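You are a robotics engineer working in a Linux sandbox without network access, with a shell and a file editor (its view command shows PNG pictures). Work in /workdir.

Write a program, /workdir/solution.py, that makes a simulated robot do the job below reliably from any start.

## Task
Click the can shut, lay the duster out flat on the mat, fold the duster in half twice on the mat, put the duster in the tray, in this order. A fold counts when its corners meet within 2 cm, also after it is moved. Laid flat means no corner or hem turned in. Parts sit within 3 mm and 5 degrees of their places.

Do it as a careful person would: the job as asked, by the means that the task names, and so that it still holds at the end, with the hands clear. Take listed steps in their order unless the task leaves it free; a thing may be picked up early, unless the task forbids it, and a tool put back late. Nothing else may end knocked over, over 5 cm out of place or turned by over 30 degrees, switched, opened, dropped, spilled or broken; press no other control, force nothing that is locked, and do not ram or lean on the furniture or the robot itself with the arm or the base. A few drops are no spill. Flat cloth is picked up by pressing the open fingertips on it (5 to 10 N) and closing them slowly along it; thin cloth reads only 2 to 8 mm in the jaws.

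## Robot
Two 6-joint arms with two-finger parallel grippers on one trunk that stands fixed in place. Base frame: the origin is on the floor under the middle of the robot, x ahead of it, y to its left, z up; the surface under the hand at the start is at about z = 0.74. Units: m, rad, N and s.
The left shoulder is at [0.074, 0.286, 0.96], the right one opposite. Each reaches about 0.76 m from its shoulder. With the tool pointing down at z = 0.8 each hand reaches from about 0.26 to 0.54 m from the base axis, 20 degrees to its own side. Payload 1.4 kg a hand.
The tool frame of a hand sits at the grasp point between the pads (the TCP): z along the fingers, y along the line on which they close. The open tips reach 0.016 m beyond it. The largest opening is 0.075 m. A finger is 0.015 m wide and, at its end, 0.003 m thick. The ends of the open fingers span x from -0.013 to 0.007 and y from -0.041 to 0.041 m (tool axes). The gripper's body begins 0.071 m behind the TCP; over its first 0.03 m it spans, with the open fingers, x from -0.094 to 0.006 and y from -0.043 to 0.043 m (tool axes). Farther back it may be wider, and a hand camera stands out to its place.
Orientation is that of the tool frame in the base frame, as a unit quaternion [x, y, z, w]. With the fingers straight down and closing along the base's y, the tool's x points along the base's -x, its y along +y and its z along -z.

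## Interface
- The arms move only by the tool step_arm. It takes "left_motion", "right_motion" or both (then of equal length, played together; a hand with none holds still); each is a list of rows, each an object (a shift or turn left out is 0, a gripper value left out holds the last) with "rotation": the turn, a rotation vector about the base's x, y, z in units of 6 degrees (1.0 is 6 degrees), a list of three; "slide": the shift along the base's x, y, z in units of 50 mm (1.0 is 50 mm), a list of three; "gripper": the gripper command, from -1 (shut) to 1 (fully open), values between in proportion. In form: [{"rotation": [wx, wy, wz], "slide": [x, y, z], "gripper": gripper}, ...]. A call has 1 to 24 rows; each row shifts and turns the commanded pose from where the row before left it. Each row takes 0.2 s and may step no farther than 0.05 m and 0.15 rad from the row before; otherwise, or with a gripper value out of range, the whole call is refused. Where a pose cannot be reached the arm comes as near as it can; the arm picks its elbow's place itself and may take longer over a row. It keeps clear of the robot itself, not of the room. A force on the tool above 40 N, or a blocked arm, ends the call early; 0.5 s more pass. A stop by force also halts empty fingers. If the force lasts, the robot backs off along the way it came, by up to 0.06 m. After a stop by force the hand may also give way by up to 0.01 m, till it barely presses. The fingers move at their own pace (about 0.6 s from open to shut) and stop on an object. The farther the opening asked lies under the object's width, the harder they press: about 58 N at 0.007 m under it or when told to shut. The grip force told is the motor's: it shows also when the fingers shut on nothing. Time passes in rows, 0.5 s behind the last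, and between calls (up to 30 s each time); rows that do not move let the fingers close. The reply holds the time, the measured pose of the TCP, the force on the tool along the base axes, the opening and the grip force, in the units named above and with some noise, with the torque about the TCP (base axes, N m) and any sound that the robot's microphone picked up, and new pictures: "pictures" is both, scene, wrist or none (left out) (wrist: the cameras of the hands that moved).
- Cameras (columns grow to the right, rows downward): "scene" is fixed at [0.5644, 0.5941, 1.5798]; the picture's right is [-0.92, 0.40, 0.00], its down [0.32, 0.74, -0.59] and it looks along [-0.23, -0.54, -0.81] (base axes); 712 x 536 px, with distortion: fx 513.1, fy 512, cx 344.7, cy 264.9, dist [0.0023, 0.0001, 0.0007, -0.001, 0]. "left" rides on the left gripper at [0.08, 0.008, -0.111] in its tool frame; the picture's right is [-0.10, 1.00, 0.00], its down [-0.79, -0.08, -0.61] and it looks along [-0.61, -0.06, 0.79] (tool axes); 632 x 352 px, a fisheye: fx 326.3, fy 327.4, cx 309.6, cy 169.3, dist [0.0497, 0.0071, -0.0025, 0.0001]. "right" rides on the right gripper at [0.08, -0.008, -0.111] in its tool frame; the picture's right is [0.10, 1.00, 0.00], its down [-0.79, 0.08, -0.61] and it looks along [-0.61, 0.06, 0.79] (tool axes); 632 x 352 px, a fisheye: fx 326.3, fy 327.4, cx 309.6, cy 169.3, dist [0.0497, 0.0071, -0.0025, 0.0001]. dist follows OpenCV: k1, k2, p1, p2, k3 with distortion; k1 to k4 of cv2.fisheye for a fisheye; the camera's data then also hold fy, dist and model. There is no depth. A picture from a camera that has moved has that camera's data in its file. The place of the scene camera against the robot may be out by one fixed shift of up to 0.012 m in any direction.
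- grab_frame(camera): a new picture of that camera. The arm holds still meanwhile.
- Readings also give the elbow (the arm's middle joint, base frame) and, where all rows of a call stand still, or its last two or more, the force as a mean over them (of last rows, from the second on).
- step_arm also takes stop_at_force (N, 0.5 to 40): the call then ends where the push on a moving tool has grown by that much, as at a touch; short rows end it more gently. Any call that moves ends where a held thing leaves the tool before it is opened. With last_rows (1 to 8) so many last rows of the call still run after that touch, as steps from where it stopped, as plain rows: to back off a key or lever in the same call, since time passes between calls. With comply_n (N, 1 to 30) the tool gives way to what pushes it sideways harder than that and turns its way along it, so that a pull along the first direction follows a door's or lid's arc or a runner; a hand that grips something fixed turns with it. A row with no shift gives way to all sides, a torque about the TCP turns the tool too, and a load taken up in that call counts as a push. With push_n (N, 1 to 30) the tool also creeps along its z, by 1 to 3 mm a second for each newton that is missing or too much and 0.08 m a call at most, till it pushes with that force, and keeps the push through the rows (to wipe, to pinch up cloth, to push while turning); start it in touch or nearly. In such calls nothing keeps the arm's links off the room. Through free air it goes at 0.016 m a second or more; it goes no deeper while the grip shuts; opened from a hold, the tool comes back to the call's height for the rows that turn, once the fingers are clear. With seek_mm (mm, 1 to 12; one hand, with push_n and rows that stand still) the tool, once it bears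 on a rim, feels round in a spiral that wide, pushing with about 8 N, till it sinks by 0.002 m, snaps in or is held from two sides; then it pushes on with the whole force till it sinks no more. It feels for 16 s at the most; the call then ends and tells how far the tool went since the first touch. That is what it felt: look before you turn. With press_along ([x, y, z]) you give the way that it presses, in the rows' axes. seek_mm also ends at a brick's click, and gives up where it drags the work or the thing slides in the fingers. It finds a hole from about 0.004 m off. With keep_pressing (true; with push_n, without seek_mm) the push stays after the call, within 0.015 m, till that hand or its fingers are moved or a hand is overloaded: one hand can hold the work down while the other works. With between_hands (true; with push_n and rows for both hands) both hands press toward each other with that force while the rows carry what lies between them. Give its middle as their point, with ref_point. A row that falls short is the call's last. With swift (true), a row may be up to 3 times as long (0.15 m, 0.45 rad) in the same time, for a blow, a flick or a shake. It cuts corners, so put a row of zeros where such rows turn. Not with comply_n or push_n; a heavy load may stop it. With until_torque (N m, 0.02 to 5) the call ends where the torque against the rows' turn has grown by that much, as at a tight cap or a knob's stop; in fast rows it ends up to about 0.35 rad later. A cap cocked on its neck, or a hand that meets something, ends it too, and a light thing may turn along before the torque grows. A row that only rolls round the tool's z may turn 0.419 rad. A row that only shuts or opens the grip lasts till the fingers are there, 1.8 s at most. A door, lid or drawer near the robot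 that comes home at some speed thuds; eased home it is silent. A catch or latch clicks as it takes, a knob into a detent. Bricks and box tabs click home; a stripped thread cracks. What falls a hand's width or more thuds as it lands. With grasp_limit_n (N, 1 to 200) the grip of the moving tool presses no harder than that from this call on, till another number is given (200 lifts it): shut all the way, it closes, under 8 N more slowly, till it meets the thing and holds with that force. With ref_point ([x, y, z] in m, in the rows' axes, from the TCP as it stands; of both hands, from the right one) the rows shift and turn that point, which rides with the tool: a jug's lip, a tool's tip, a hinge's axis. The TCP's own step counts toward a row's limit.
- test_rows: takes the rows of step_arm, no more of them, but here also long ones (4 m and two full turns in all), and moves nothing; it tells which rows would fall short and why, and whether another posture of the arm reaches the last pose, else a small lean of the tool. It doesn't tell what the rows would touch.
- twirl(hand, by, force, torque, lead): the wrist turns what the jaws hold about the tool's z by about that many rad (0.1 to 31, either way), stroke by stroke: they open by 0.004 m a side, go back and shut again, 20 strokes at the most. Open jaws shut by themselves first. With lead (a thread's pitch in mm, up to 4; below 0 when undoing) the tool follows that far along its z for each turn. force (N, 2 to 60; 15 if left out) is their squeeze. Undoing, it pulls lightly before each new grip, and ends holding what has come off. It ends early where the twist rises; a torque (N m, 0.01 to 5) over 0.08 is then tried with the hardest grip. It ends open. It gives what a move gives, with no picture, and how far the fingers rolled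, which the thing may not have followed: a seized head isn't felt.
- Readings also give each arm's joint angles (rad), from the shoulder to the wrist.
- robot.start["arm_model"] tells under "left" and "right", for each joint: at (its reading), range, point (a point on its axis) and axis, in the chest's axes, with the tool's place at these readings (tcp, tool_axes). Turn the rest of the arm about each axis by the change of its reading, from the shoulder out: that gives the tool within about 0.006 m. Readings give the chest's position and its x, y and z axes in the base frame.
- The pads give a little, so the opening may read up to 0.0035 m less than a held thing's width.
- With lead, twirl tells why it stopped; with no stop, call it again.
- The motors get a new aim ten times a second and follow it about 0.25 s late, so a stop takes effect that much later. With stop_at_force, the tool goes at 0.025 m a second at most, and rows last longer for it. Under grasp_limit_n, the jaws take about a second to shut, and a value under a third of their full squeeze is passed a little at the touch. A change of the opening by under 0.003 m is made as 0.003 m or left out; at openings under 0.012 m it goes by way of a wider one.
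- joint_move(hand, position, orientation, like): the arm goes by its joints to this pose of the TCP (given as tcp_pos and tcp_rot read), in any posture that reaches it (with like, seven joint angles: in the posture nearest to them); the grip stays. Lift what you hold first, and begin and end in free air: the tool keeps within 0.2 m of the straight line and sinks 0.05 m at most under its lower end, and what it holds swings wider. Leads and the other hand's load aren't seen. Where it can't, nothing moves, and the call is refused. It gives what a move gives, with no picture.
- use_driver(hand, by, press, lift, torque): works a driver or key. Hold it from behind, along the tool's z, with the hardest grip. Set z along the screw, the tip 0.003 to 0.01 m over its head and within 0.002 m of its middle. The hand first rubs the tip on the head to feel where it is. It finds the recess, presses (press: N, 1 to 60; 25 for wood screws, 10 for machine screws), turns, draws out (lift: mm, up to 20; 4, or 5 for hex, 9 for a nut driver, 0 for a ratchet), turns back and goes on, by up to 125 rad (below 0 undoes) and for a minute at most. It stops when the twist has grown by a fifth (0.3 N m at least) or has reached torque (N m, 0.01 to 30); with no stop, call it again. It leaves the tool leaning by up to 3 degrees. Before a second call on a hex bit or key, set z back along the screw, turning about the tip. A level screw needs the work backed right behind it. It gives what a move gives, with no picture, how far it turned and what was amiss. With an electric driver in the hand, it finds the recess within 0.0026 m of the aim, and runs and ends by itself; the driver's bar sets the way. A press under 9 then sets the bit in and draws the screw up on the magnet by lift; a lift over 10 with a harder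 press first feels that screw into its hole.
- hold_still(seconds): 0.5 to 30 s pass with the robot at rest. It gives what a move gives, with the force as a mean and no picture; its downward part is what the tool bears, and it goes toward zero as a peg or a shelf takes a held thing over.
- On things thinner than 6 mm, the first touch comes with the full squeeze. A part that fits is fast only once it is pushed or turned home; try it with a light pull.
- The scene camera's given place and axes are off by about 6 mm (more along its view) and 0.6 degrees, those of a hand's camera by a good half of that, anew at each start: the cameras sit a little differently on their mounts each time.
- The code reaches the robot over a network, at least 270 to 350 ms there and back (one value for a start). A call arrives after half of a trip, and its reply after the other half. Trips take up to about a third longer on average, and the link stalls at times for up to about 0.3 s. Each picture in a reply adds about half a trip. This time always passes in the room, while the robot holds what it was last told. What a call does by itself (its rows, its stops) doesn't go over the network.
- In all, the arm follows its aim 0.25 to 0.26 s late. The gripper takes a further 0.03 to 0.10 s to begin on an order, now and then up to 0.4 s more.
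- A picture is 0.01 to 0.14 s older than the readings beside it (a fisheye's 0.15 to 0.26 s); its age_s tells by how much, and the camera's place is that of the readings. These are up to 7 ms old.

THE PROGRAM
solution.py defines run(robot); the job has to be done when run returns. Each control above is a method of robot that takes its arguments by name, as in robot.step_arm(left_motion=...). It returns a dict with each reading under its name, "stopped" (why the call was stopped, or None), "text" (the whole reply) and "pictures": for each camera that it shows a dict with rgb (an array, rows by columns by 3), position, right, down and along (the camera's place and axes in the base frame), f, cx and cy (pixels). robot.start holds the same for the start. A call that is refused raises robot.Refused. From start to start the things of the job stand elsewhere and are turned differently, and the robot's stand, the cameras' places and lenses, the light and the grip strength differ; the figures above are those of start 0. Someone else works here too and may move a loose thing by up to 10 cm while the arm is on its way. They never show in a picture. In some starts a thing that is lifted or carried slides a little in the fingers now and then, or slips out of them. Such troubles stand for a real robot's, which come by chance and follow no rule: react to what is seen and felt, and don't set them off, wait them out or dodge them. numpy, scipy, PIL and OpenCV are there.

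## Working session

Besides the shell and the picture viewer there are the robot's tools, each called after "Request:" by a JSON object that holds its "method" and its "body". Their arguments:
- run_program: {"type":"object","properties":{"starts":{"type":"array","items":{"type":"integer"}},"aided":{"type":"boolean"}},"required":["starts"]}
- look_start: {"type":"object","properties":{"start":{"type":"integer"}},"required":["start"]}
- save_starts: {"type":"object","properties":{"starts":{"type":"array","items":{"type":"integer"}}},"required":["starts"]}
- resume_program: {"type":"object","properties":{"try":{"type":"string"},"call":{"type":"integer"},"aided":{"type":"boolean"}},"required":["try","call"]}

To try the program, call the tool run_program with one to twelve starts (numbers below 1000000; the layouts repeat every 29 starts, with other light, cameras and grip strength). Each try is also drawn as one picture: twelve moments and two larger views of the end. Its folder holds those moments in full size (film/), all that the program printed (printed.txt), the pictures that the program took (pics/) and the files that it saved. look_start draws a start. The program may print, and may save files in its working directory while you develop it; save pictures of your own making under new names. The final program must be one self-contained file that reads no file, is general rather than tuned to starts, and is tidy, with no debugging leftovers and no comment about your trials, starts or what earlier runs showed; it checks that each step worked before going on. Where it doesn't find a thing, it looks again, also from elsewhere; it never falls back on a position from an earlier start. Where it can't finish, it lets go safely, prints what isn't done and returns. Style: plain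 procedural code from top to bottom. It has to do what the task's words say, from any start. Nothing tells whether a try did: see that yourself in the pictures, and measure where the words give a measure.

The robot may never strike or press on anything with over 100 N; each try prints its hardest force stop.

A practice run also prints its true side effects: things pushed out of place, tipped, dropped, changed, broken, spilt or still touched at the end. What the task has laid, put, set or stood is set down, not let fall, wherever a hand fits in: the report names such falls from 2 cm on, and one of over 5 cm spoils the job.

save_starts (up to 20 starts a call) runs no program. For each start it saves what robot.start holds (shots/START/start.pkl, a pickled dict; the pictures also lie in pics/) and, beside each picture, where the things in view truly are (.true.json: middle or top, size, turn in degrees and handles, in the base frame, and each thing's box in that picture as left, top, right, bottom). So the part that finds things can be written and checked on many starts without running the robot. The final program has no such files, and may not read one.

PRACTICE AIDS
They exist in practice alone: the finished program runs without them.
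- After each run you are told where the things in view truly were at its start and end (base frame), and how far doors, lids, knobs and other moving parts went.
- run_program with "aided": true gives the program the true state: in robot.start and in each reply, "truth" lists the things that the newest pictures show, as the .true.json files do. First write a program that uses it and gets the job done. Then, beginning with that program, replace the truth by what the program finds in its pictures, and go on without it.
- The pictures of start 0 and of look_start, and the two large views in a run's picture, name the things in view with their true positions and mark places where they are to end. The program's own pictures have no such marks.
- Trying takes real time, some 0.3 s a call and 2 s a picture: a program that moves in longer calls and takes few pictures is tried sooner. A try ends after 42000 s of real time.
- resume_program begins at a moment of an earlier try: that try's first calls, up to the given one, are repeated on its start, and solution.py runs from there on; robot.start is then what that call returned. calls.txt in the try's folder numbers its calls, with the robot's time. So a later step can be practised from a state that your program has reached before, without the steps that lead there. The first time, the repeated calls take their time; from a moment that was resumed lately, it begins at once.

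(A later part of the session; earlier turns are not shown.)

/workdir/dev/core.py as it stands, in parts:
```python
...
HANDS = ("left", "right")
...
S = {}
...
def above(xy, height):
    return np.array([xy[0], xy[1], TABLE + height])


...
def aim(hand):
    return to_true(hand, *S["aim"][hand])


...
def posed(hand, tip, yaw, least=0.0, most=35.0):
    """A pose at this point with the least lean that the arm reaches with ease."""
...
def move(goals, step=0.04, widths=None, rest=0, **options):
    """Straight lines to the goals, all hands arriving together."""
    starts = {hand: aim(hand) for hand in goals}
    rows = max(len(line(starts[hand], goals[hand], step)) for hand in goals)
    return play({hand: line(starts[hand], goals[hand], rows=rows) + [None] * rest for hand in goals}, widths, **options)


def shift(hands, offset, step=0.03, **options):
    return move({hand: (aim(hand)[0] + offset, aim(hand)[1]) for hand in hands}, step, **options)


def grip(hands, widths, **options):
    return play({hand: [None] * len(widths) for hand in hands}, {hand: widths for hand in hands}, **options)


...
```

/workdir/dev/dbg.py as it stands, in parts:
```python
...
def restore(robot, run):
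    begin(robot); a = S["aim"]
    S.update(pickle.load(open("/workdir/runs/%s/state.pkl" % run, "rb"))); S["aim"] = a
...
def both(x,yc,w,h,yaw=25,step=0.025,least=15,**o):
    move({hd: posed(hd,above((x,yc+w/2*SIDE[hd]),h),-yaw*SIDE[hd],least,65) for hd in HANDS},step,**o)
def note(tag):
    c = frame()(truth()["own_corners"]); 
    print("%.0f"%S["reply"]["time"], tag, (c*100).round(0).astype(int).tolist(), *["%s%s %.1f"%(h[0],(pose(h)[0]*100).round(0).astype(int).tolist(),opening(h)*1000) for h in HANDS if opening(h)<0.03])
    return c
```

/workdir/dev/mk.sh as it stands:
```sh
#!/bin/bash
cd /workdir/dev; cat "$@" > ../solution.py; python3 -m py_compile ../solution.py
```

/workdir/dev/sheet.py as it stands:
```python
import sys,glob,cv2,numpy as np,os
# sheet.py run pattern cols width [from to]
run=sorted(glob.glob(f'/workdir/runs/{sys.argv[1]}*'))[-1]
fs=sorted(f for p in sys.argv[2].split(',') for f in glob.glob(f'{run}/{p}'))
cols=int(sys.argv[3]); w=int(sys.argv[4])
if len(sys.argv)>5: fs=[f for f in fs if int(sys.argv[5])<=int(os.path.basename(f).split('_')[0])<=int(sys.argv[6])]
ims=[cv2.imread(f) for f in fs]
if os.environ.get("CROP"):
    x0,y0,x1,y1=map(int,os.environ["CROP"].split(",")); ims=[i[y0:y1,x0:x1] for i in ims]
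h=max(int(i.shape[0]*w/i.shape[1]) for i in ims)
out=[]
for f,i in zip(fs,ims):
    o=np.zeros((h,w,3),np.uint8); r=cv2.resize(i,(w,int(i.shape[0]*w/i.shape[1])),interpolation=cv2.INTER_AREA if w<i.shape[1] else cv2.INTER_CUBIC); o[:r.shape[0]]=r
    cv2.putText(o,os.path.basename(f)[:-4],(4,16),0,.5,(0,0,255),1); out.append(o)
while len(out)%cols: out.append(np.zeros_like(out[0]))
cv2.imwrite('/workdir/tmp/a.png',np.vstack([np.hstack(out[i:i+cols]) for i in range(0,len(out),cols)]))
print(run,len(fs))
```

View /workdir/tmp/a.png

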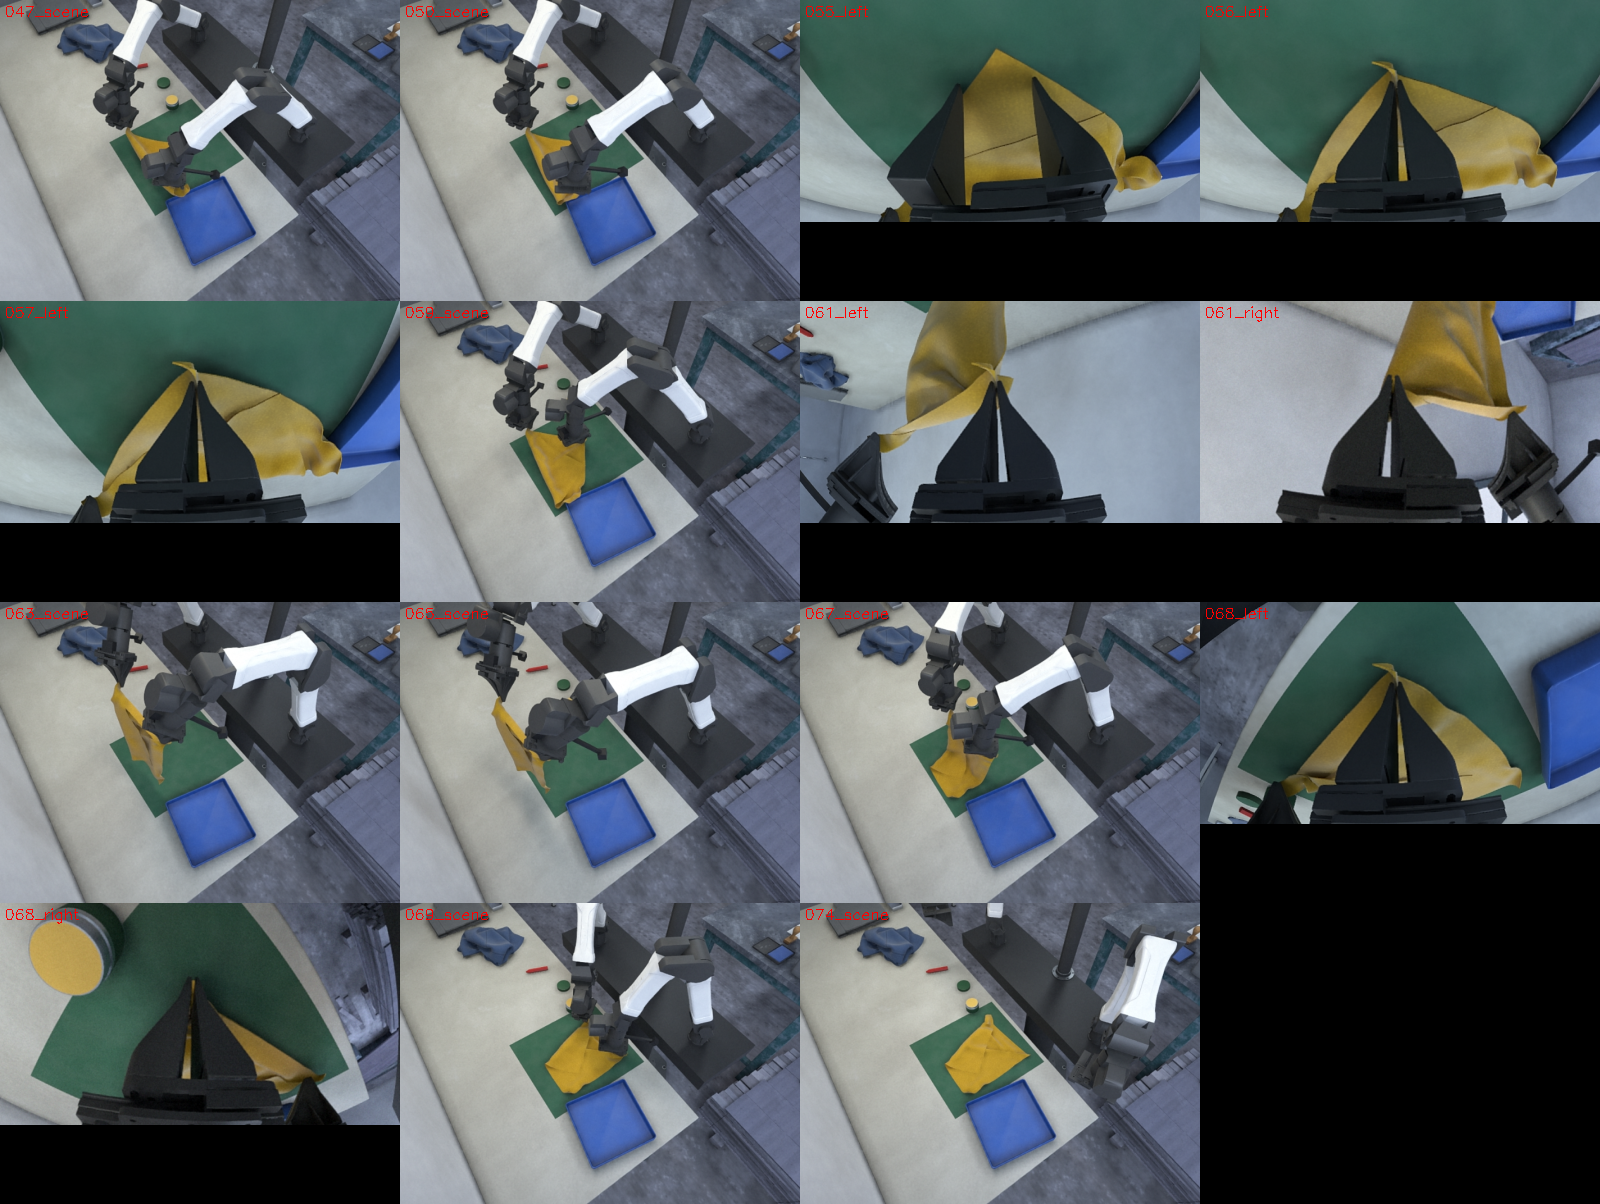

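```bash
cd /workdir/runs/012_start1/pics; python3 - <<'E'
import cv2,numpy as np
a=cv2.imread('074_scene.png')[170:380,220:430]; b=cv2.imread('063_scene.png')[130:340,150:360]
a=cv2.resize(a,(704,704),interpolation=cv2.INTER_CUBIC); b=cv2.resize(b,(704,704),interpolation=cv2.INTER_CUBIC)
c=np.vstack([cv2.imread('061_left.png'),cv2.imread('061_right.png')])
cv2.imwrite('/workdir/tmp/a.png',np.hstack([a,b,c]))
E
```

```text
(no output)
```

View /workdir/tmp/a.png

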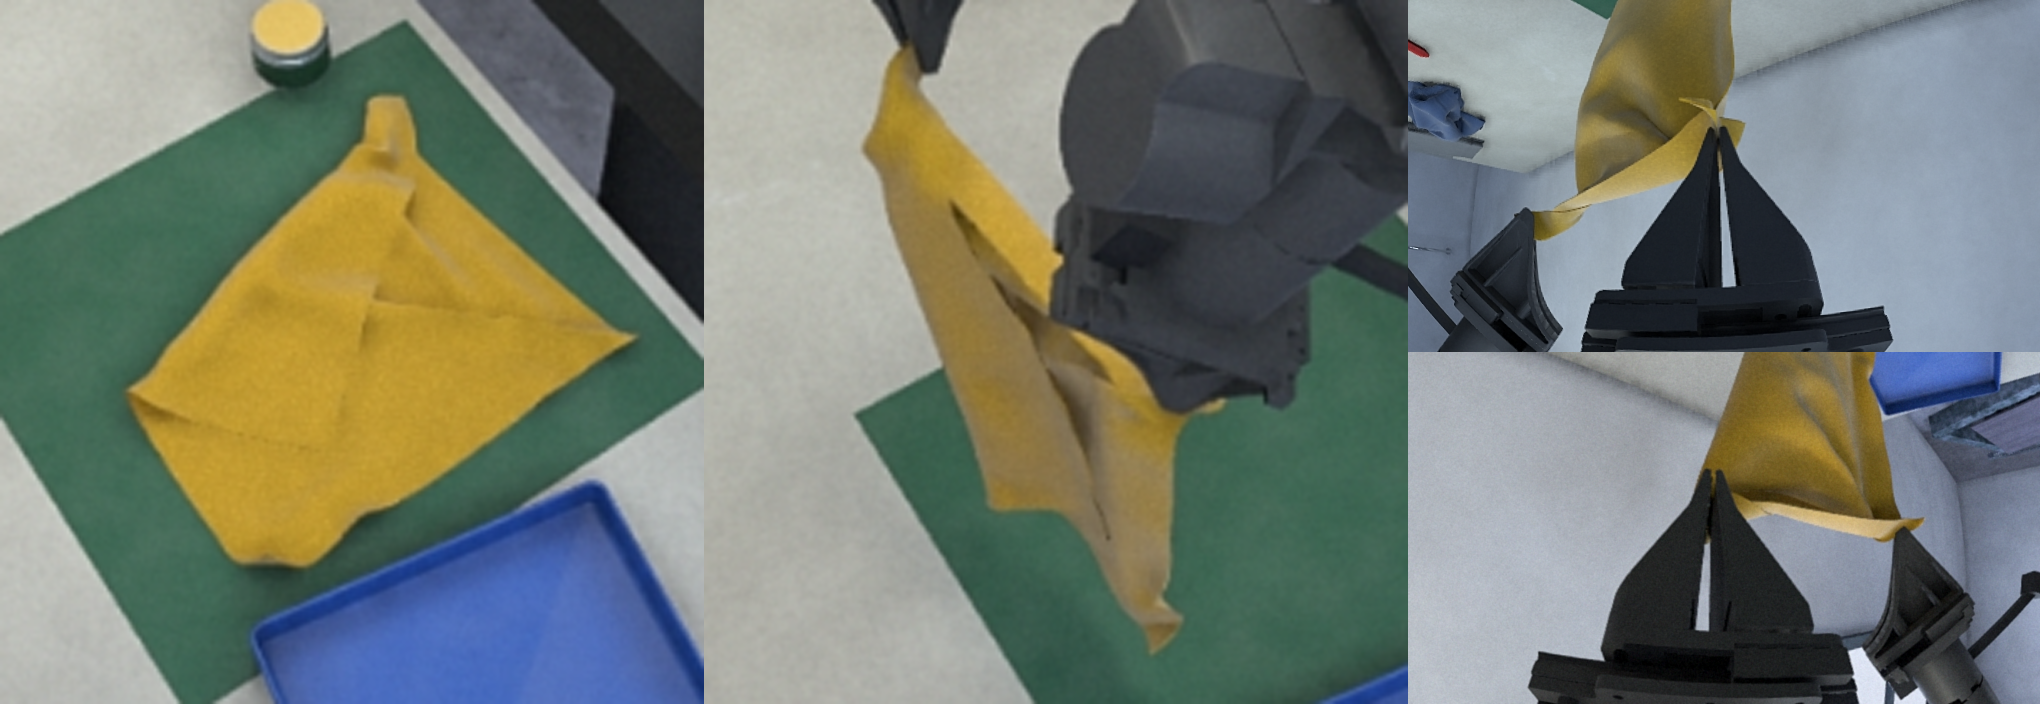

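```bash
cd /workdir/runs; ls 011_start1/pics/*.png | xargs -n1 basename | tr '\n' ' '; python3 - <<'E'
import cv2,numpy as np,glob
rows=[]
for s in (1,4,3,7):
    fs=sorted(glob.glob(f'011_start{s}/pics/*right.png'))[4:7]
    fs=[f for f in sorted(glob.glob(f'011_start{s}/pics/*.png')) if 'scene' not in f and int(f.split('/')[-1][:3])>8][:4]
    print(fs)
    rows.append(np.hstack([cv2.imread(f)[20:300,110:510] for f in fs]))
cv2.imwrite('/workdir/tmp/a.png',np.vstack(rows))
E
```

```text
000_left.png 000_right.png 000_scene.png 002_scene.png 003_left.png 003_right.png 004_left.png 004_right.png 006_left.png 006_right.png 007_left.png 007_right.png 010_scene.png 011_scene.png 016_right.png 017_right.png 018_right.png 024_scene.png 028_scene.png 033_left.png 034_left.png 037_scene.png 039_left.png 039_right.png 041_scene.png 043_left.png 043_right.png 044_scene.png ['011_start1/pics/016_right.png', '011_start1/pics/017_right.png', '011_start1/pics/018_right.png', '011_start1/pics/033_left.png']
['011_start4/pics/016_right.png', '011_start4/pics/017_right.png', '011_start4/pics/032_left.png', '011_start4/pics/033_left.png']
['011_start3/pics/016_right.png', '011_start3/pics/017_right.png', '011_start3/pics/032_left.png', '011_start3/pics/033_left.png']
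['011_start7/pics/016_right.png', '011_start7/pics/017_right.png', '011_start7/pics/032_left.png', '011_start7/pics/033_left.png']
```

View /workdir/tmp/a.png

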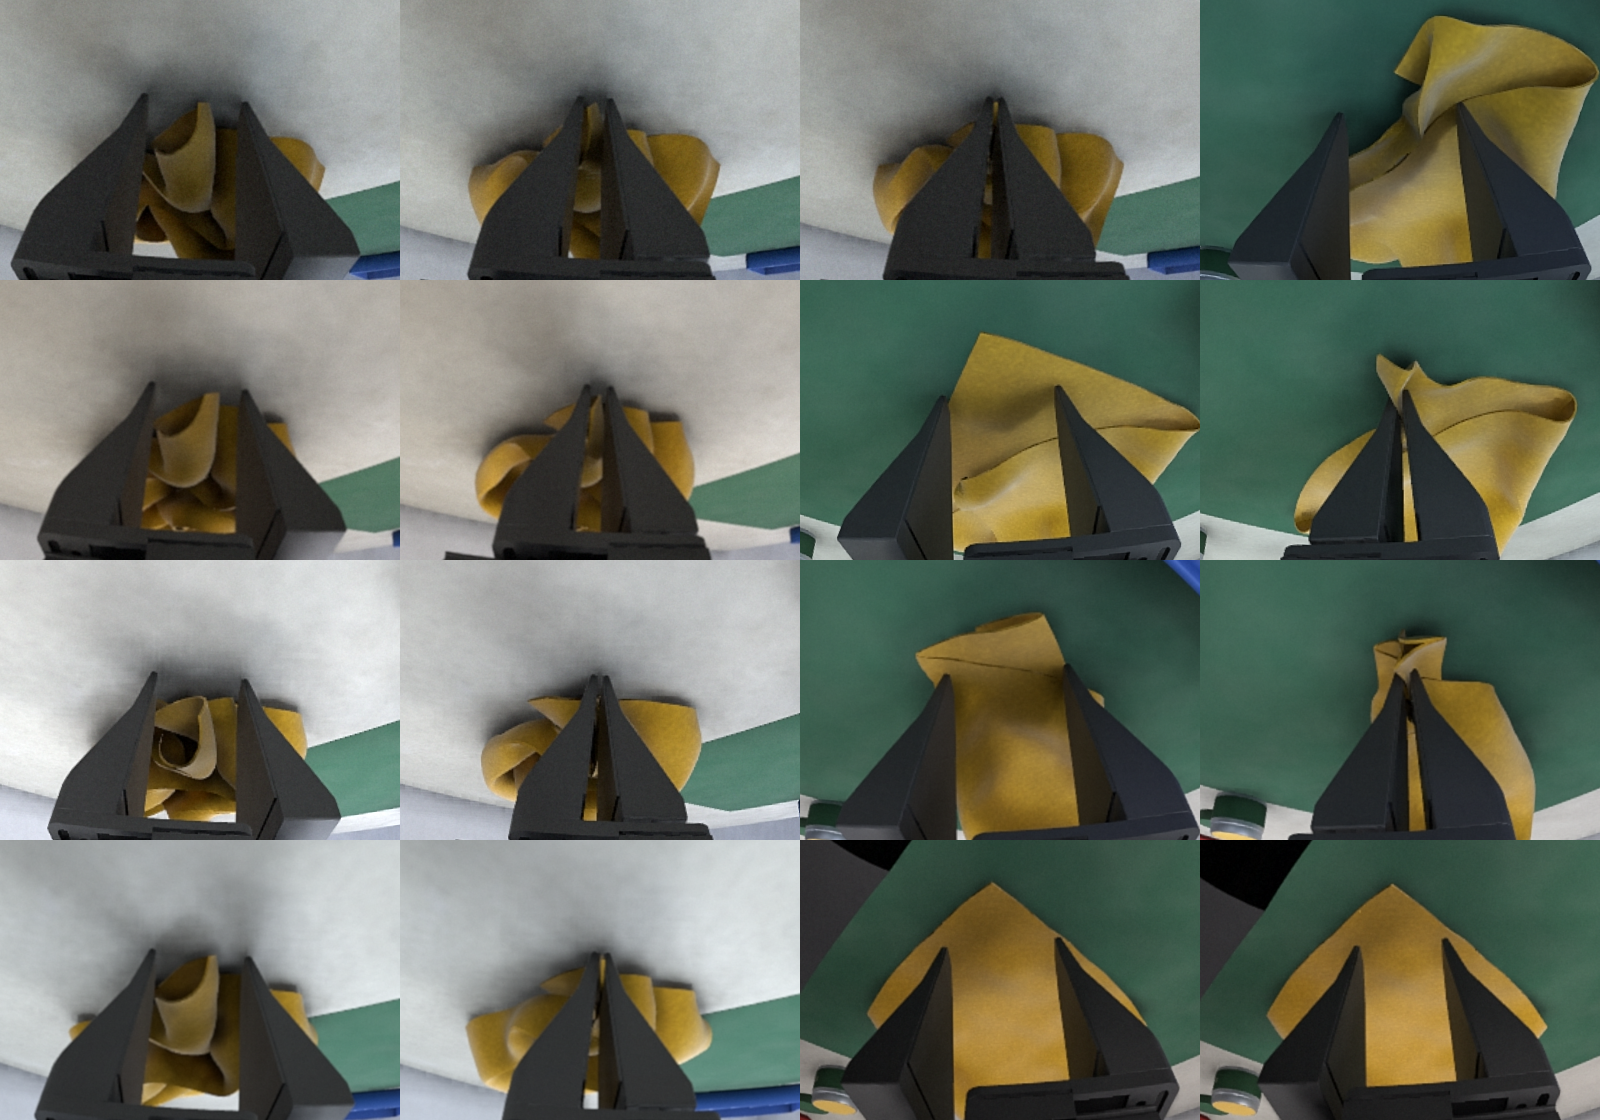

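```bash
cd /workdir/dev; tail -n 24 ../runs/012_start1/calls.txt | tr '\n' ';'; cat > e10.py <<'E'
def shake(hands, v, n=2):
    paths={}
    for h in hands:
        p,R=aim(h); paths[h]=[(p+v,R),(p-v*0,R)]*n+[None]*3
    rows={h+'_motion':[{'slide':(np.array(v)*s/0.05).tolist()} for s in [1,-1]*n+[0,0,0]] for h in hands}
    S['reply']=S['robot'].step_arm(**rows,swift=True,pictures='wrist'); print(S['reply']['stopped'])
def run(robot):
    restore(robot,'011_start1'); mx,my=S['mat'][:2]
    both(mx+0.0,my,0.24,0.38,35,rest=2); note('hang')
    shake(HANDS,[0.1,0,0],3); note('x')
    shake(HANDS,[0,0,-0.1],3); note('z')
    shake(HANDS,[0,0.1,0],3); note('y')
    grip(['right'],[0.05]*3); shift(['right'],[0,-0.1,0.0]); move({'left':posed('left',above((mx,my),0.44),-45,30,70)},rest=3); note('one')
    move({'right':posed('right',above((mx-0.1,my-0.22),0.2),60,80,90)},rest=3,pictures='wrist')
    shake(['left'],[0.1,0,0],3); note('x')
    grip(['right'],[0.05]*2,pictures='wrist')
E
./mk.sh core.py dbg.py e10.py
```

```text
35 75.3 s grab_frame;36 77.3 s step_arm;37 78.7 s step_arm;38 79.0 s grab_frame;39 81.2 s step_arm;40 82.9 s step_arm;41 84.1 s step_arm;42 86.1 s step_arm;43 88.7 s step_arm;44 90.7 s step_arm;45 91.2 s grab_frame;46 93.8 s step_arm;47 96.5 s step_arm;48 97.2 s grab_frame;49 99.0 s step_arm;50 99.3 s grab_frame;51 102.3 s step_arm;52 102.7 s grab_frame;53 105.7 s step_arm;54 106.4 s grab_frame;55 108.4 s step_arm;56 109.8 s step_arm;57 112.5 s step_arm;58 112.9 s grab_frame;
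```

Request:
{"method": "resume_program", "body": {"try": "012_start1", "call": 48, "aided": true}}

```text
start 1: the program crashed; ended at 100 s after 2 calls; force stops 0; side effects: buffing cloth is still touched; picture: runs/013_start1/film.png
truly, at the start (base frame, m): wax can middle [0.304, -0.135, 0.759], turned 50.0 degrees; wax can lid middle [0.271, -0.26, 0.746], turned -110.0 degrees; duster middle [0.491, -0.223, 0.758], its own corners [[0.411, -0.182, 0.741], [0.413, -0.289, 0.749], [0.54, -0.182, 0.742], [0.506, -0.112, 0.741]], 25% lying open; mat top [0.41, 0.055, 0.74], turned -90.0 degrees; tray top [0.461, 0.342, 0.744], turned -100.0 degrees; crayon middle [0.321, -0.411, 0.748], turned -20.0 degrees; tray middle [0.461, 0.342, 0.755], turned -100.0 degrees
truly, at the end (base frame, m): wax can middle [0.304, -0.135, 0.759], turned 50.0 degrees; wax can lid middle [0.271, -0.26, 0.746], turned -110.0 degrees; duster middle [0.44, 0.07, 1.041], its own corners [[0.442, 0.14, 0.981], [0.405, -0.066, 1.131], [0.39, 0.172, 1.12], [0.441, 0.177, 0.903]], 12% lying open; mat top [0.41, 0.055, 0.74], turned -90.0 degrees; tray top [0.461, 0.342, 0.744], turned -100.0 degrees; tray middle [0.461, 0.342, 0.755], turned -100.0 degrees
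100 hang [[45, 14, 98], [41, -7, 113], [40, 17, 112], [45, 17, 90]] l[42, 17, 113] 2.0 r[42, -6, 113] 1.8
Traceback (most recent call last):
  File "solution.py", line 514, in run
    shake(HANDS,[0.1,0,0],3); note('x')
    ~~~~~^^^^^^^^^^^^^^^^^^^
  File "solution.py", line 508, in shake
    p,R=aim(h); paths[h]=[(p+v,R),(p-v*0,R)]*n+[None]*3
                                   ~^~~~
ValueError: operands could not be broadcast together with shapes (3,) (0,)
```

```bash
cd /workdir/dev; python3 - <<'E'
s=open('e10.py').read()
s=s.replace("""    paths={}
    for h in hands:
        p,R=aim(h); paths[h]=[(p+v,R),(p-v*0,R)]*n+[None]*3
""","")
open('e10.py','w').write(s)
E
./mk.sh core.py dbg.py e10.py
```

```text
(no output)
```

Request:
{"method": "resume_program", "body": {"try": "012_start1", "call": 48, "aided": true}}

```text
start 1: the program ran to its end; ended at 123 s after 16 calls; force stops 0; side effects: buffing cloth is still touched; picture: runs/014_start1/film.png
truly, at the start (base frame, m): wax can middle [0.304, -0.135, 0.759], turned 50.0 degrees; wax can lid middle [0.271, -0.26, 0.746], turned -110.0 degrees; duster middle [0.491, -0.223, 0.758], its own corners [[0.411, -0.182, 0.741], [0.413, -0.289, 0.749], [0.54, -0.182, 0.742], [0.506, -0.112, 0.741]], 25% lying open; mat top [0.41, 0.055, 0.74], turned -90.0 degrees; tray top [0.461, 0.342, 0.744], turned -100.0 degrees; crayon middle [0.321, -0.411, 0.748], turned -20.0 degrees; tray middle [0.461, 0.342, 0.755], turned -100.0 degrees
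truly, at the end (base frame, m): wax can middle [0.304, -0.135, 0.759], turned 50.0 degrees; wax can lid middle [0.271, -0.26, 0.746], turned -110.0 degrees; duster middle [0.518, 0.146, 1.042], its own corners [[0.546, 0.174, 0.856], [0.482, 0.19, 1.045], [0.481, 0.168, 1.186], [0.566, 0.11, 0.987]], 11% lying open; mat top [0.41, 0.055, 0.74], turned -90.0 degrees; tray top [0.461, 0.342, 0.744], turned -100.0 degrees; crayon middle [0.321, -0.411, 0.748], turned -20.0 degrees
100 hang [[45, 14, 98], [41, -7, 113], [40, 17, 112], [45, 17, 90]] l[42, 17, 113] 2.0 r[42, -6, 113] 1.8
None
101 x [[49, 10, 97], [47, -7, 114], [48, 17, 113], [51, 17, 91]] l[50, 17, 113] 2.0 r[49, -7, 113] 1.8
None
108 z [[51, 7, 96], [47, -7, 114], [48, 17, 114], [55, 17, 92]] l[50, 17, 114] 2.0 r[49, -7, 114] 1.8
None
110 y [[50, 11, 98], [46, -2, 114], [48, 23, 113], [53, 20, 91]] l[50, 23, 113] 2.0 r[48, -2, 114] 1.9
116 one [[55, 14, 84], [48, 17, 102], [48, 16, 117], [57, 10, 97]] l[51, 16, 118] 2.0
None
121 x [[55, 16, 86], [49, 18, 104], [49, 16, 119], [57, 11, 99]] l[51, 16, 120] 2.0
```

```bash
cd /workdir/dev; python3 sheet.py 014 'pics/*.png' 4 480
```

```text
/workdir/runs/014_start1 16
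```

View /workdir/tmp/a.png

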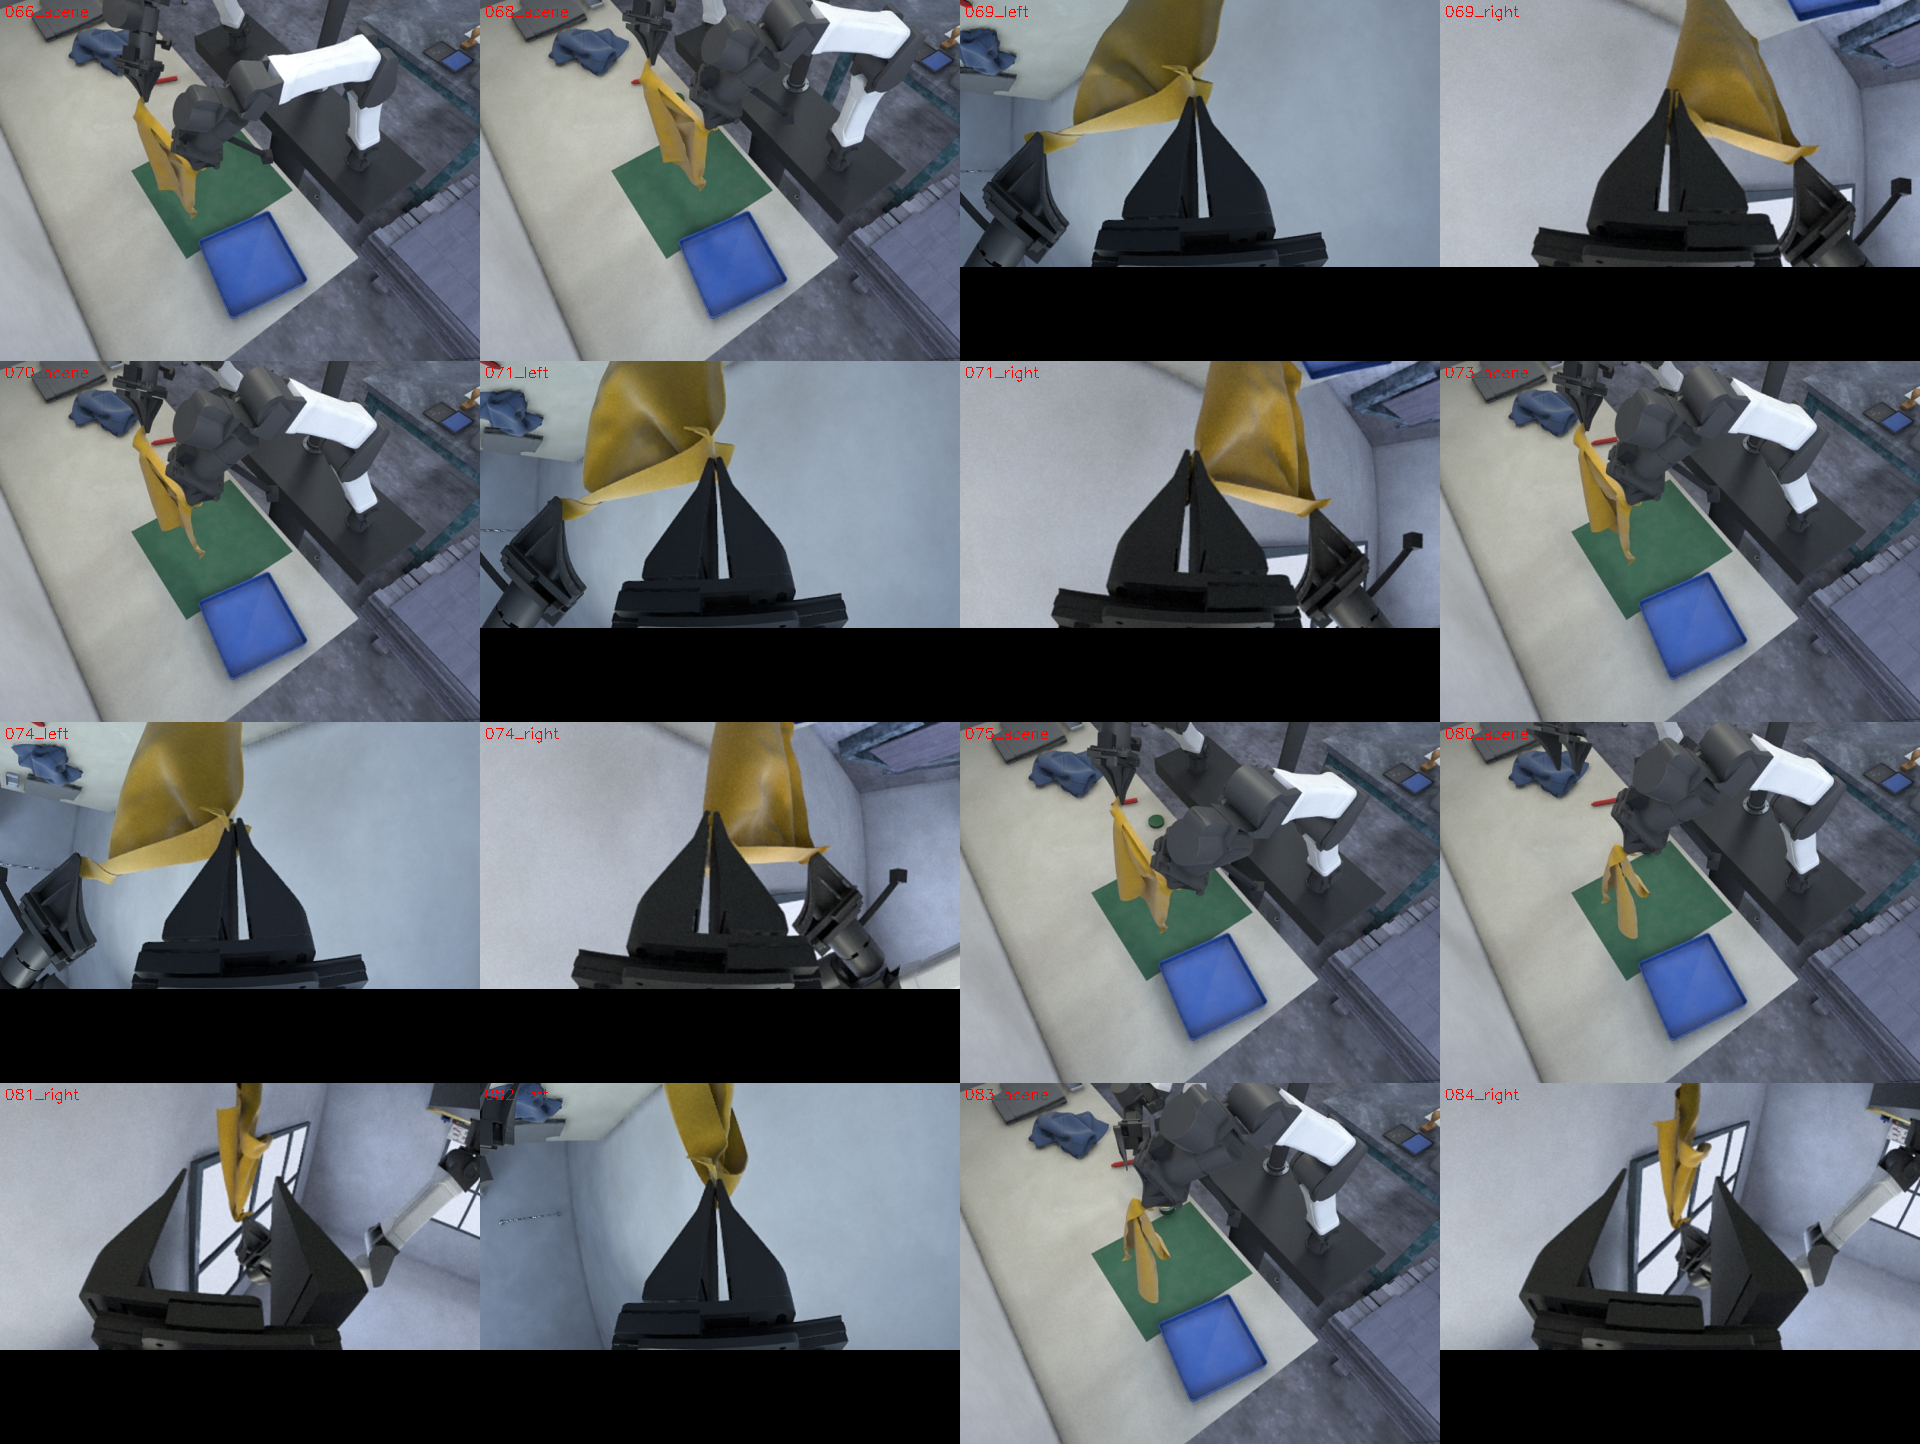

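```bash
cd /workdir/runs; for r in 011_start3 011_start4 011_start7 004_start0 005_start0 006_start0 007_start0; do echo == $r; cut -c1-210 $r/printed.txt | head -16; done; ls /workdir/dev
```

```text
== 011_start3
19 start [[50, -21, 74], [48, -30, 77], [60, -20, 74], [57, -13, 74]]
43 hang [[25, 11, 103], [30, 8, 118], [33, 7, 96], [31, 12, 87]] r[31, 9, 116] 2.6
L 0.29
49 tail [[47, -9, 74], [50, -9, 90], [46, -1, 74], [35, 9, 74]] r[50, -9, 87] 2.6
62 lift [[46, -8, 74], [50, -9, 90], [45, -1, 74], [35, 10, 77]] l[36, 8, 77] 2.9 r[50, -9, 87] 2.6
75 hang [[30, -4, 92], [35, -8, 88], [31, -9, 103], [29, -6, 113]] l[31, -8, 115] 2.9
L 0.27
81 tail [[35, 2, 74], [38, -5, 74], [45, 10, 74], [46, 10, 85]] l[48, 9, 85] 2.9
96 lift [[36, -2, 74], [36, -5, 74], [43, 8, 75], [46, 10, 85]] l[48, 9, 85] 2.9 r[39, -4, 76] 2.2
101 diag [[30, -12, 94], [32, -7, 78], [32, 12, 85], [31, 15, 98]] l[33, 13, 98] 2.9 r[32, -11, 97] 2.2
107 tri [[53, -12, 75], [40, -7, 74], [47, 12, 74], [53, 14, 79]] l[55, 13, 79] 2.9 r[55, -12, 78] 2.2
== 011_start4
18 start [[50, -17, 74], [45, -24, 75], [59, -15, 75], [57, -8, 74]]
43 hang [[30, 18, 92], [28, 16, 117], [30, 20, 94], [37, 18, 82]] r[31, 19, 116] 7.5
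L 0.34
49 tail [[41, 9, 74], [53, -2, 90], [44, 7, 74], [35, 18, 74]] r[54, -2, 86] 7.3
64 lift [[39, 10, 76], [53, -2, 90], [43, 7, 74], [34, 18, 78]] l[36, 17, 79] 2.1 r[54, -2, 86] 7.3
69 diag [[28, 18, 92], [32, -6, 101], [34, 9, 79], [29, 27, 98]] l[32, 26, 98] 2.1 r[33, -5, 98] 7.5
75 tri [[49, 17, 79], [54, -5, 83], [38, 8, 74], [52, 25, 79]] l[54, 25, 79] 2.1 r[55, -5, 79] 7.3
== 011_start7
19 start [[43, 2, 74], [42, -7, 75], [53, 5, 74], [44, 10, 74]]
41 hang [[25, 26, 95], [23, 26, 116], [25, 26, 97], [27, 31, 83]] r[24, 28, 117] 2.6
L 0.33
47 tail [[37, 22, 74], [45, 6, 87], [40, 17, 74], [23, 27, 74]] r[47, 7, 85] 2.6
57 lift [[37, 22, 74], [45, 6, 87], [40, 17, 74], [23, 27, 74]] r[47, 7, 85] 2.6
70 hang [[37, 22, 74], [49, 4, 74], [40, 17, 74], [23, 27, 74]]
L 0.43
77 tail [[37, 22, 74], [49, 4, 74], [40, 17, 74], [23, 27, 74]]
93 lift [[36, 22, 74], [49, 4, 74], [38, 19, 74], [23, 27, 74]] r[38, 23, 74] 1.8
99 diag [[21, 5, 74], [28, 6, 74], [27, 7, 86], [21, 0, 82]] r[23, 0, 96] 1.8
104 tri [[23, 6, 74], [30, 8, 74], [42, 9, 75], [33, 5, 76]] r[46, 0, 76] 1.8
== 004_start0
(array([ 0.191,  0.11 ,  1.747,  1.284, -0.01 , -0.185]), np.float64(0.25158159852805095)) [0.192, 0.11, 0.0, 1.747, 1.285, 1.581, 0.187]
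(array([-0.8  ,  0.344,  1.451,  1.344,  0.006,  0.788]), np.float64(0.19157171107689863)) [0.799, 0.342, 0.0, 1.452, 1.344, 1.576, 0.787]
[1] cloth  [[0.409, -0.117, 0.741], [0.409, -0.22, 0.752], [0.515, -0.112, 0.741], [0.473, -0.033, 0.742]] 0.24 0.808 [0.104, 0.152, 0.089, 0.106, 0.106, 0.198]
[3] over t=5 wall=4 l p[0.254 0.33  0.972] aim[0.25 0.33 0.97] f[2.5, -0.2, 1.3] o0.0751 r p[ 0.393 -0.232  0.851] aim[ 0.399 -0.229  0.85 ] f[-3.3, -1.3, 0.4] o0.0751
[4] over t=7 wall=6 l p[0.254 0.33  0.972] aim[0.25 0.33 0.97] f[2.2, 0.1, 0.4] o0.0751 r p[ 0.413 -0.213  0.793] aim[ 0.419 -0.209  0.79 ] f[-2.9, -1.9, 0.1] o0.0500
   stopped: stopped in row 7 (right hand): the force on the tool changed by as much as was asked; the commanded pose now lies on the row's line, as far along as t
[5] down t=10 wall=13 l p[0.254 0.33  0.972] aim[0.25 0.33 0.97] f[0.1, -0.3, -0.8] o0.0751 r p[ 0.425 -0.21   0.758] aim[ 0.425 -0.21   0.758] f[1.3, 0.8, 3.7] o0.0500
[6] shut t=13 wall=22 l p[0.254 0.33  0.972] aim[0.25 0.33 0.97] f[-0.7, -0.1, 0.4] o0.0751 r p[ 0.425 -0.21   0.758] aim[ 0.425 -0.21   0.758] f[0.8, -0.1, 0.4] o0.0081
[7] up t=15 wall=28 l p[0.254 0.33  0.972] aim[0.25 0.33 0.97] f[0.4, 0.1, 0.7] o0.0751 r p[ 0.424 -0.21   0.865] aim[ 0.425 -0.21   0.878] f[0.8, 0.0, -1.2] o0.0081
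[8] cloth  [[0.367, -0.149, 0.741], [0.408, -0.227, 0.867], [0.512, -0.106, 0.741], [0.473, -0.033, 0.742]] 0.25 0.88 [0.154, 0.203, 0.083, 0.157, 0.151, 0.24]
[9] up t=19 wall=37 l p[0.254 0.33  0.972] aim[0.25 0.33 0.97] f[1.4, 0.2, -1.0] o0.0751 r p[ 0.401 -0.018  1.041] aim[ 0.4  -0.02  1.05] f[-0.2, -0.8, -1.7] o0.0078
[10] cloth  [[0.388, -0.085, 0.776], [0.39, -0.034, 1.064], [0.401, -0.012, 0.797], [0.477, -0.03, 0.741]] 0.16 1.064 [0.292, 0.268, 0.096, 0.11, 0.077, 0.335]
[11] up t=22 wall=43 l p[0.254 0.33  0.972] aim[0.25 0.33 0.97] f[-0.1, 0.6, -0.5] o0.0751 r p[0.403 0.027 1.178] aim[0.4  0.03 1.2 ] f[0.8, 1.2, -0.4] o0.0078
[12] cloth  [[0.441, -0.008, 0.91], [0.388, 0.006, 1.195], [0.401, 0.029, 0.933], [0.421, 0.094, 0.807]] 0.17 1.195 [0.29, 0.263, 0.143, 0.146, 0.059, 0.399]
[13] up t=25 wall=50 l p[0.302 0.254 1.   ] aim[0.3  0.25 1.  ] f[1.5, 1.1, 1.9] o0.0751 r p[0.404 0.028 1.18 ] aim[0.4  0.03 1.2 ] f[0.2, 1.0, -0.7] o0.0078
[14] cloth  [[0.434, -0.007, 0.909], [0.388, 0.006, 1.196], [0.404, 0.038, 0.934], [0.432, 0.075, 0.804]] 0.16 1.196 [0.291, 0.264, 0.138, 0.133, 0.06, 0.4]
== 005_start0
[1] cloth  [[0.409, -0.117, 0.741], [0.409, -0.22, 0.752], [0.515, -0.112, 0.741], [0.473, -0.033, 0.742]] 0.24 0.808 [0.104, 0.152, 0.089, 0.106, 0.106, 0.198]
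   stopped: stopped in row 6 (right hand): the force on the tool changed by as much as was asked; the commanded pose now lies on the row's line, as far along as t
[5] touch t=10 wall=13 r p[ 0.419 -0.213  0.757] aim[ 0.419 -0.213  0.757] f[0.4, 1.3, 3.9] o0.0500
[6] shut t=14 wall=21 r p[ 0.418 -0.209  0.756] aim[ 0.418 -0.209  0.756] f[-4.3, 0.2, 7.7] o0.0019
[10] cloth hang [[0.322, 0.15, 0.936], [0.324, 0.144, 1.129], [0.362, 0.183, 0.953], [0.352, 0.179, 0.836]] 0.12 1.173 [0.193, 0.184, 0.117, 0.108, 0.055, 0.296]
[13] cloth tail [[0.421, -0.014, 0.741], [0.414, -0.089, 0.924], [0.432, -0.028, 0.741], [0.396, 0.093, 0.741]] 0.26 0.944 [0.198, 0.194, 0.126, 0.11, 0.018, 0.259]
   stopped: stopped in row 6 (left hand): the force on the tool changed by as much as was asked; the commanded pose now lies on the row's line, as far along as th
[16] touch t=38 wall=79 l p[0.399 0.078 0.76 ] aim[0.399 0.078 0.76 ] f[0.5, -0.8, 3.5] o0.0400
[17] shut t=46 wall=99 l p[0.404 0.078 0.759] aim[0.404 0.078 0.759] f[-2.6, 2.9, 7.4] o0.0059
[19] cloth lift [[0.423, -0.021, 0.741], [0.414, -0.089, 0.924], [0.435, -0.028, 0.741], [0.378, 0.092, 0.741]] 0.25 0.944 [0.195, 0.194, 0.133, 0.122, 0.014, 0.26]
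[21] cloth both [[0.373, 0.006, 0.767], [0.363, -0.116, 0.99], [0.385, 0.072, 0.834], [0.354, 0.221, 0.876]] 0.16 1.008 [0.254, 0.245, 0.158, 0.242, 0.095, 0.356]
[21]  t=52 wall=114 l p[0.358 0.202 0.973] aim[0.36 0.21 1.  ] f[-0.5, -1.4, -1.5] o0.0011 r p[ 0.37  -0.106  0.989] aim[ 0.36 -0.11  1.  ] f[2.6, 3.1, 1.5] o0.0019
[23] cloth both [[0.347, 0.023, 0.783], [0.356, -0.128, 0.99], [0.367, 0.076, 0.844], [0.357, 0.225, 0.881]] 0.16 1.004 [0.256, 0.251, 0.154, 0.225, 0.083, 0.369]
[23]  t=54 wall=119 l p[0.36  0.216 0.98 ] aim[0.36  0.235 1.   ] f[0.8, -4.5, 0.5] o0.0011 r p[ 0.364 -0.12   0.99 ] aim[ 0.36  -0.135  1.   ] f[3.9, 5.1, 1.5] o0.0019
[25] cloth low [[0.3, 0.021, 0.741], [0.297, -0.13, 0.925], [0.312, 0.076, 0.781], [0.295, 0.225, 0.817]] 0.16 0.939 [0.238, 0.252, 0.154, 0.218, 0.069, 0.371]
[25]  t=56 wall=124 l p[0.297 0.216 0.916] aim[0.3   0.235 0.93 ] f[2.4, -3.7, 1.3] o0.0011 r p[ 0.301 -0.121  0.923] aim[ 0.3   -0.135  0.93 ] f[2.3, 5.2, -0.8] o0.0019
== 006_start0
[5] cloth  [[0.32, -0.057, 0.75], [0.518, -0.125, 0.823], [0.399, 0.032, 0.741], [0.439, 0.185, 0.772]] 0.56 0.834 [0.222, 0.213, 0.161, 0.271, 0.119, 0.324]
[7] cloth  [[0.322, -0.07, 0.75], [0.495, -0.158, 0.839], [0.41, 0.009, 0.741], [0.468, 0.179, 0.741]] 0.57 0.849 [0.214, 0.211, 0.18, 0.289, 0.119, 0.352]
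   stopped: stopped in row 5 (left hand): the force on the tool changed by as much as was asked; the commanded pose now lies on the row's line, as far along as th
[10] touch t=77 wall=34 l p[ 0.335 -0.049  0.76 ] aim[ 0.335 -0.049  0.76 ] f[0.0, 0.3, 3.6] o0.0403
[11] shut t=82 wall=41 l p[ 0.338 -0.053  0.759] aim[ 0.338 -0.053  0.759] f[-2.4, 2.5, 6.6] o0.0000
[13] cloth lift [[0.323, -0.071, 0.751], [0.495, -0.158, 0.839], [0.411, 0.008, 0.741], [0.468, 0.179, 0.741]] 0.56 0.849 [0.212, 0.21, 0.18, 0.289, 0.119, 0.352]
[15] cloth both [[0.523, -0.083, 0.818], [0.495, -0.087, 1.054], [0.523, -0.044, 0.842], [0.531, 0.008, 0.741]] 0.15 1.074 [0.238, 0.218, 0.114, 0.119, 0.046, 0.329]
[15]  t=89 wall=57 l p[0.499 0.143 1.048] aim[0.5  0.14 1.07] f[-2.2, 0.1, -1.6] o0.0000 r p[ 0.505 -0.08   1.057] aim[ 0.5  -0.07  1.07] f[-3.3, -2.6, -2.2] o0.0019
   stopped: stopped in row 3 (right hand): the force on the tool changed by as much as was asked; the commanded pose now lies on the row's line, as far along as t
[16] stretch 0.236 t=91 wall=60 l p[0.502 0.15  1.047] aim[0.502 0.15  1.047] f[-0.5, 0.6, -1.3] o0.0000 r p[ 0.503 -0.086  1.048] aim[ 0.503 -0.086  1.048] f[0.1, 0.1, -1.2] o0.0019
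[17] cloth taut [[0.522, -0.087, 0.809], [0.493, -0.093, 1.045], [0.516, -0.052, 0.833], [0.532, 0.007, 0.741]] 0.15 1.064 [0.238, 0.217, 0.11, 0.116, 0.043, 0.322]
[19] cloth  [[0.54, -0.094, 0.824], [0.517, -0.092, 1.058], [0.534, -0.056, 0.849], [0.556, -0.004, 0.741]] 0.15 1.079 [0.235, 0.213, 0.122, 0.123, 0.046, 0.331]
[22] cloth laid [[0.473, -0.084, 0.744], [0.274, -0.096, 0.783], [0.477, -0.084, 0.746], [0.545, -0.004, 0.741]] 0.3 0.798 [0.203, 0.207, 0.105, 0.108, 0.004, 0.289]
[26] cloth end [[0.473, -0.084, 0.744], [0.264, -0.092, 0.751], [0.476, -0.084, 0.747], [0.545, -0.004, 0.741]] 0.3 0.796 [0.209, 0.212, 0.106, 0.108, 0.004, 0.295]
== 007_start0
[1] cloth  [[0.322, -0.07, 0.75], [0.495, -0.158, 0.839], [0.41, 0.009, 0.741], [0.468, 0.179, 0.741]] 0.57 0.849 [0.214, 0.211, 0.18, 0.289, 0.119, 0.352]
   stopped: stopped in row 5 (left hand): the force on the tool changed by as much as was asked; the commanded pose now lies on the row's line, as far along as th
TRIAL -20 0.04 10 10 8 z 0.7584 [-2.5, 1.4, 4.8] open 0.0 0.0
[11] cloth  [[0.325, -0.07, 0.746], [0.495, -0.158, 0.839], [0.411, 0.008, 0.741], [0.468, 0.179, 0.741]] 0.56 0.849 [0.213, 0.21, 0.18, 0.287, 0.116, 0.352]
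   stopped: stopped in row 4 (left hand): the force on the tool changed by as much as was asked; the commanded pose now lies on the row's line, as far along as th
TRIAL -20 0.06 6 10 8 z 0.7594 [-2.5, 1.7, 3.9] open 0.0 0.0
[21] cloth  [[0.325, -0.08, 0.745], [0.495, -0.158, 0.839], [0.412, 0.001, 0.741], [0.443, 0.165, 0.741]] 0.56 0.849 [0.209, 0.204, 0.167, 0.272, 0.119, 0.342]
   stopped: stopped in row 3 (left hand): the force on the tool changed by as much as was asked; the commanded pose now lies on the row's line, as far along as th
TRIAL -20 0.06 6 0 8 z 0.76 [0.8, 0.4, 4.1] open 0.0015 0.0011
[31] cloth  [[0.325, -0.084, 0.746], [0.495, -0.158, 0.839], [0.414, -0.001, 0.741], [0.429, 0.158, 0.741]] 0.56 0.849 [0.207, 0.202, 0.16, 0.263, 0.122, 0.337]
   stopped: stopped in row 3 (left hand): the force on the tool changed by as much as was asked; the commanded pose now lies on the row's line, as far along as th
TRIAL -20 0.075 8 25 10 z 0.7603 [-4.4, 3.4, 4.3] open 0.0019 0.0019
[41] cloth  [[0.325, -0.085, 0.743], [0.495, -0.158, 0.839], [0.414, -0.004, 0.741], [0.425, 0.154, 0.741]] 0.56 0.849 [0.208, 0.2, 0.158, 0.259, 0.12, 0.334]
   stopped: stopped in row 3 (left hand): the force on the tool changed by as much as was asked; the commanded pose now lies on the row's line, as far along as th
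TRIAL -20 0.04 6 25 8 z 0.7596 [-2.5, 1.9, 4.5] open 0.0 0.0
[51] cloth  [[0.325, -0.085, 0.743], [0.495, -0.158, 0.839], [0.414, -0.004, 0.741], [0.425, 0.154, 0.741]] 0.56 0.849 [0.208, 0.2, 0.158, 0.259, 0.12, 0.334]
b2.py
base.py
core.py
dbg.py
e1.py
e10.py
e2.py
e3.py
e4.py
e5.py
e6.py
e7.py
e8.py
e9.py
mk.sh
sheet.py
vis0.py
```

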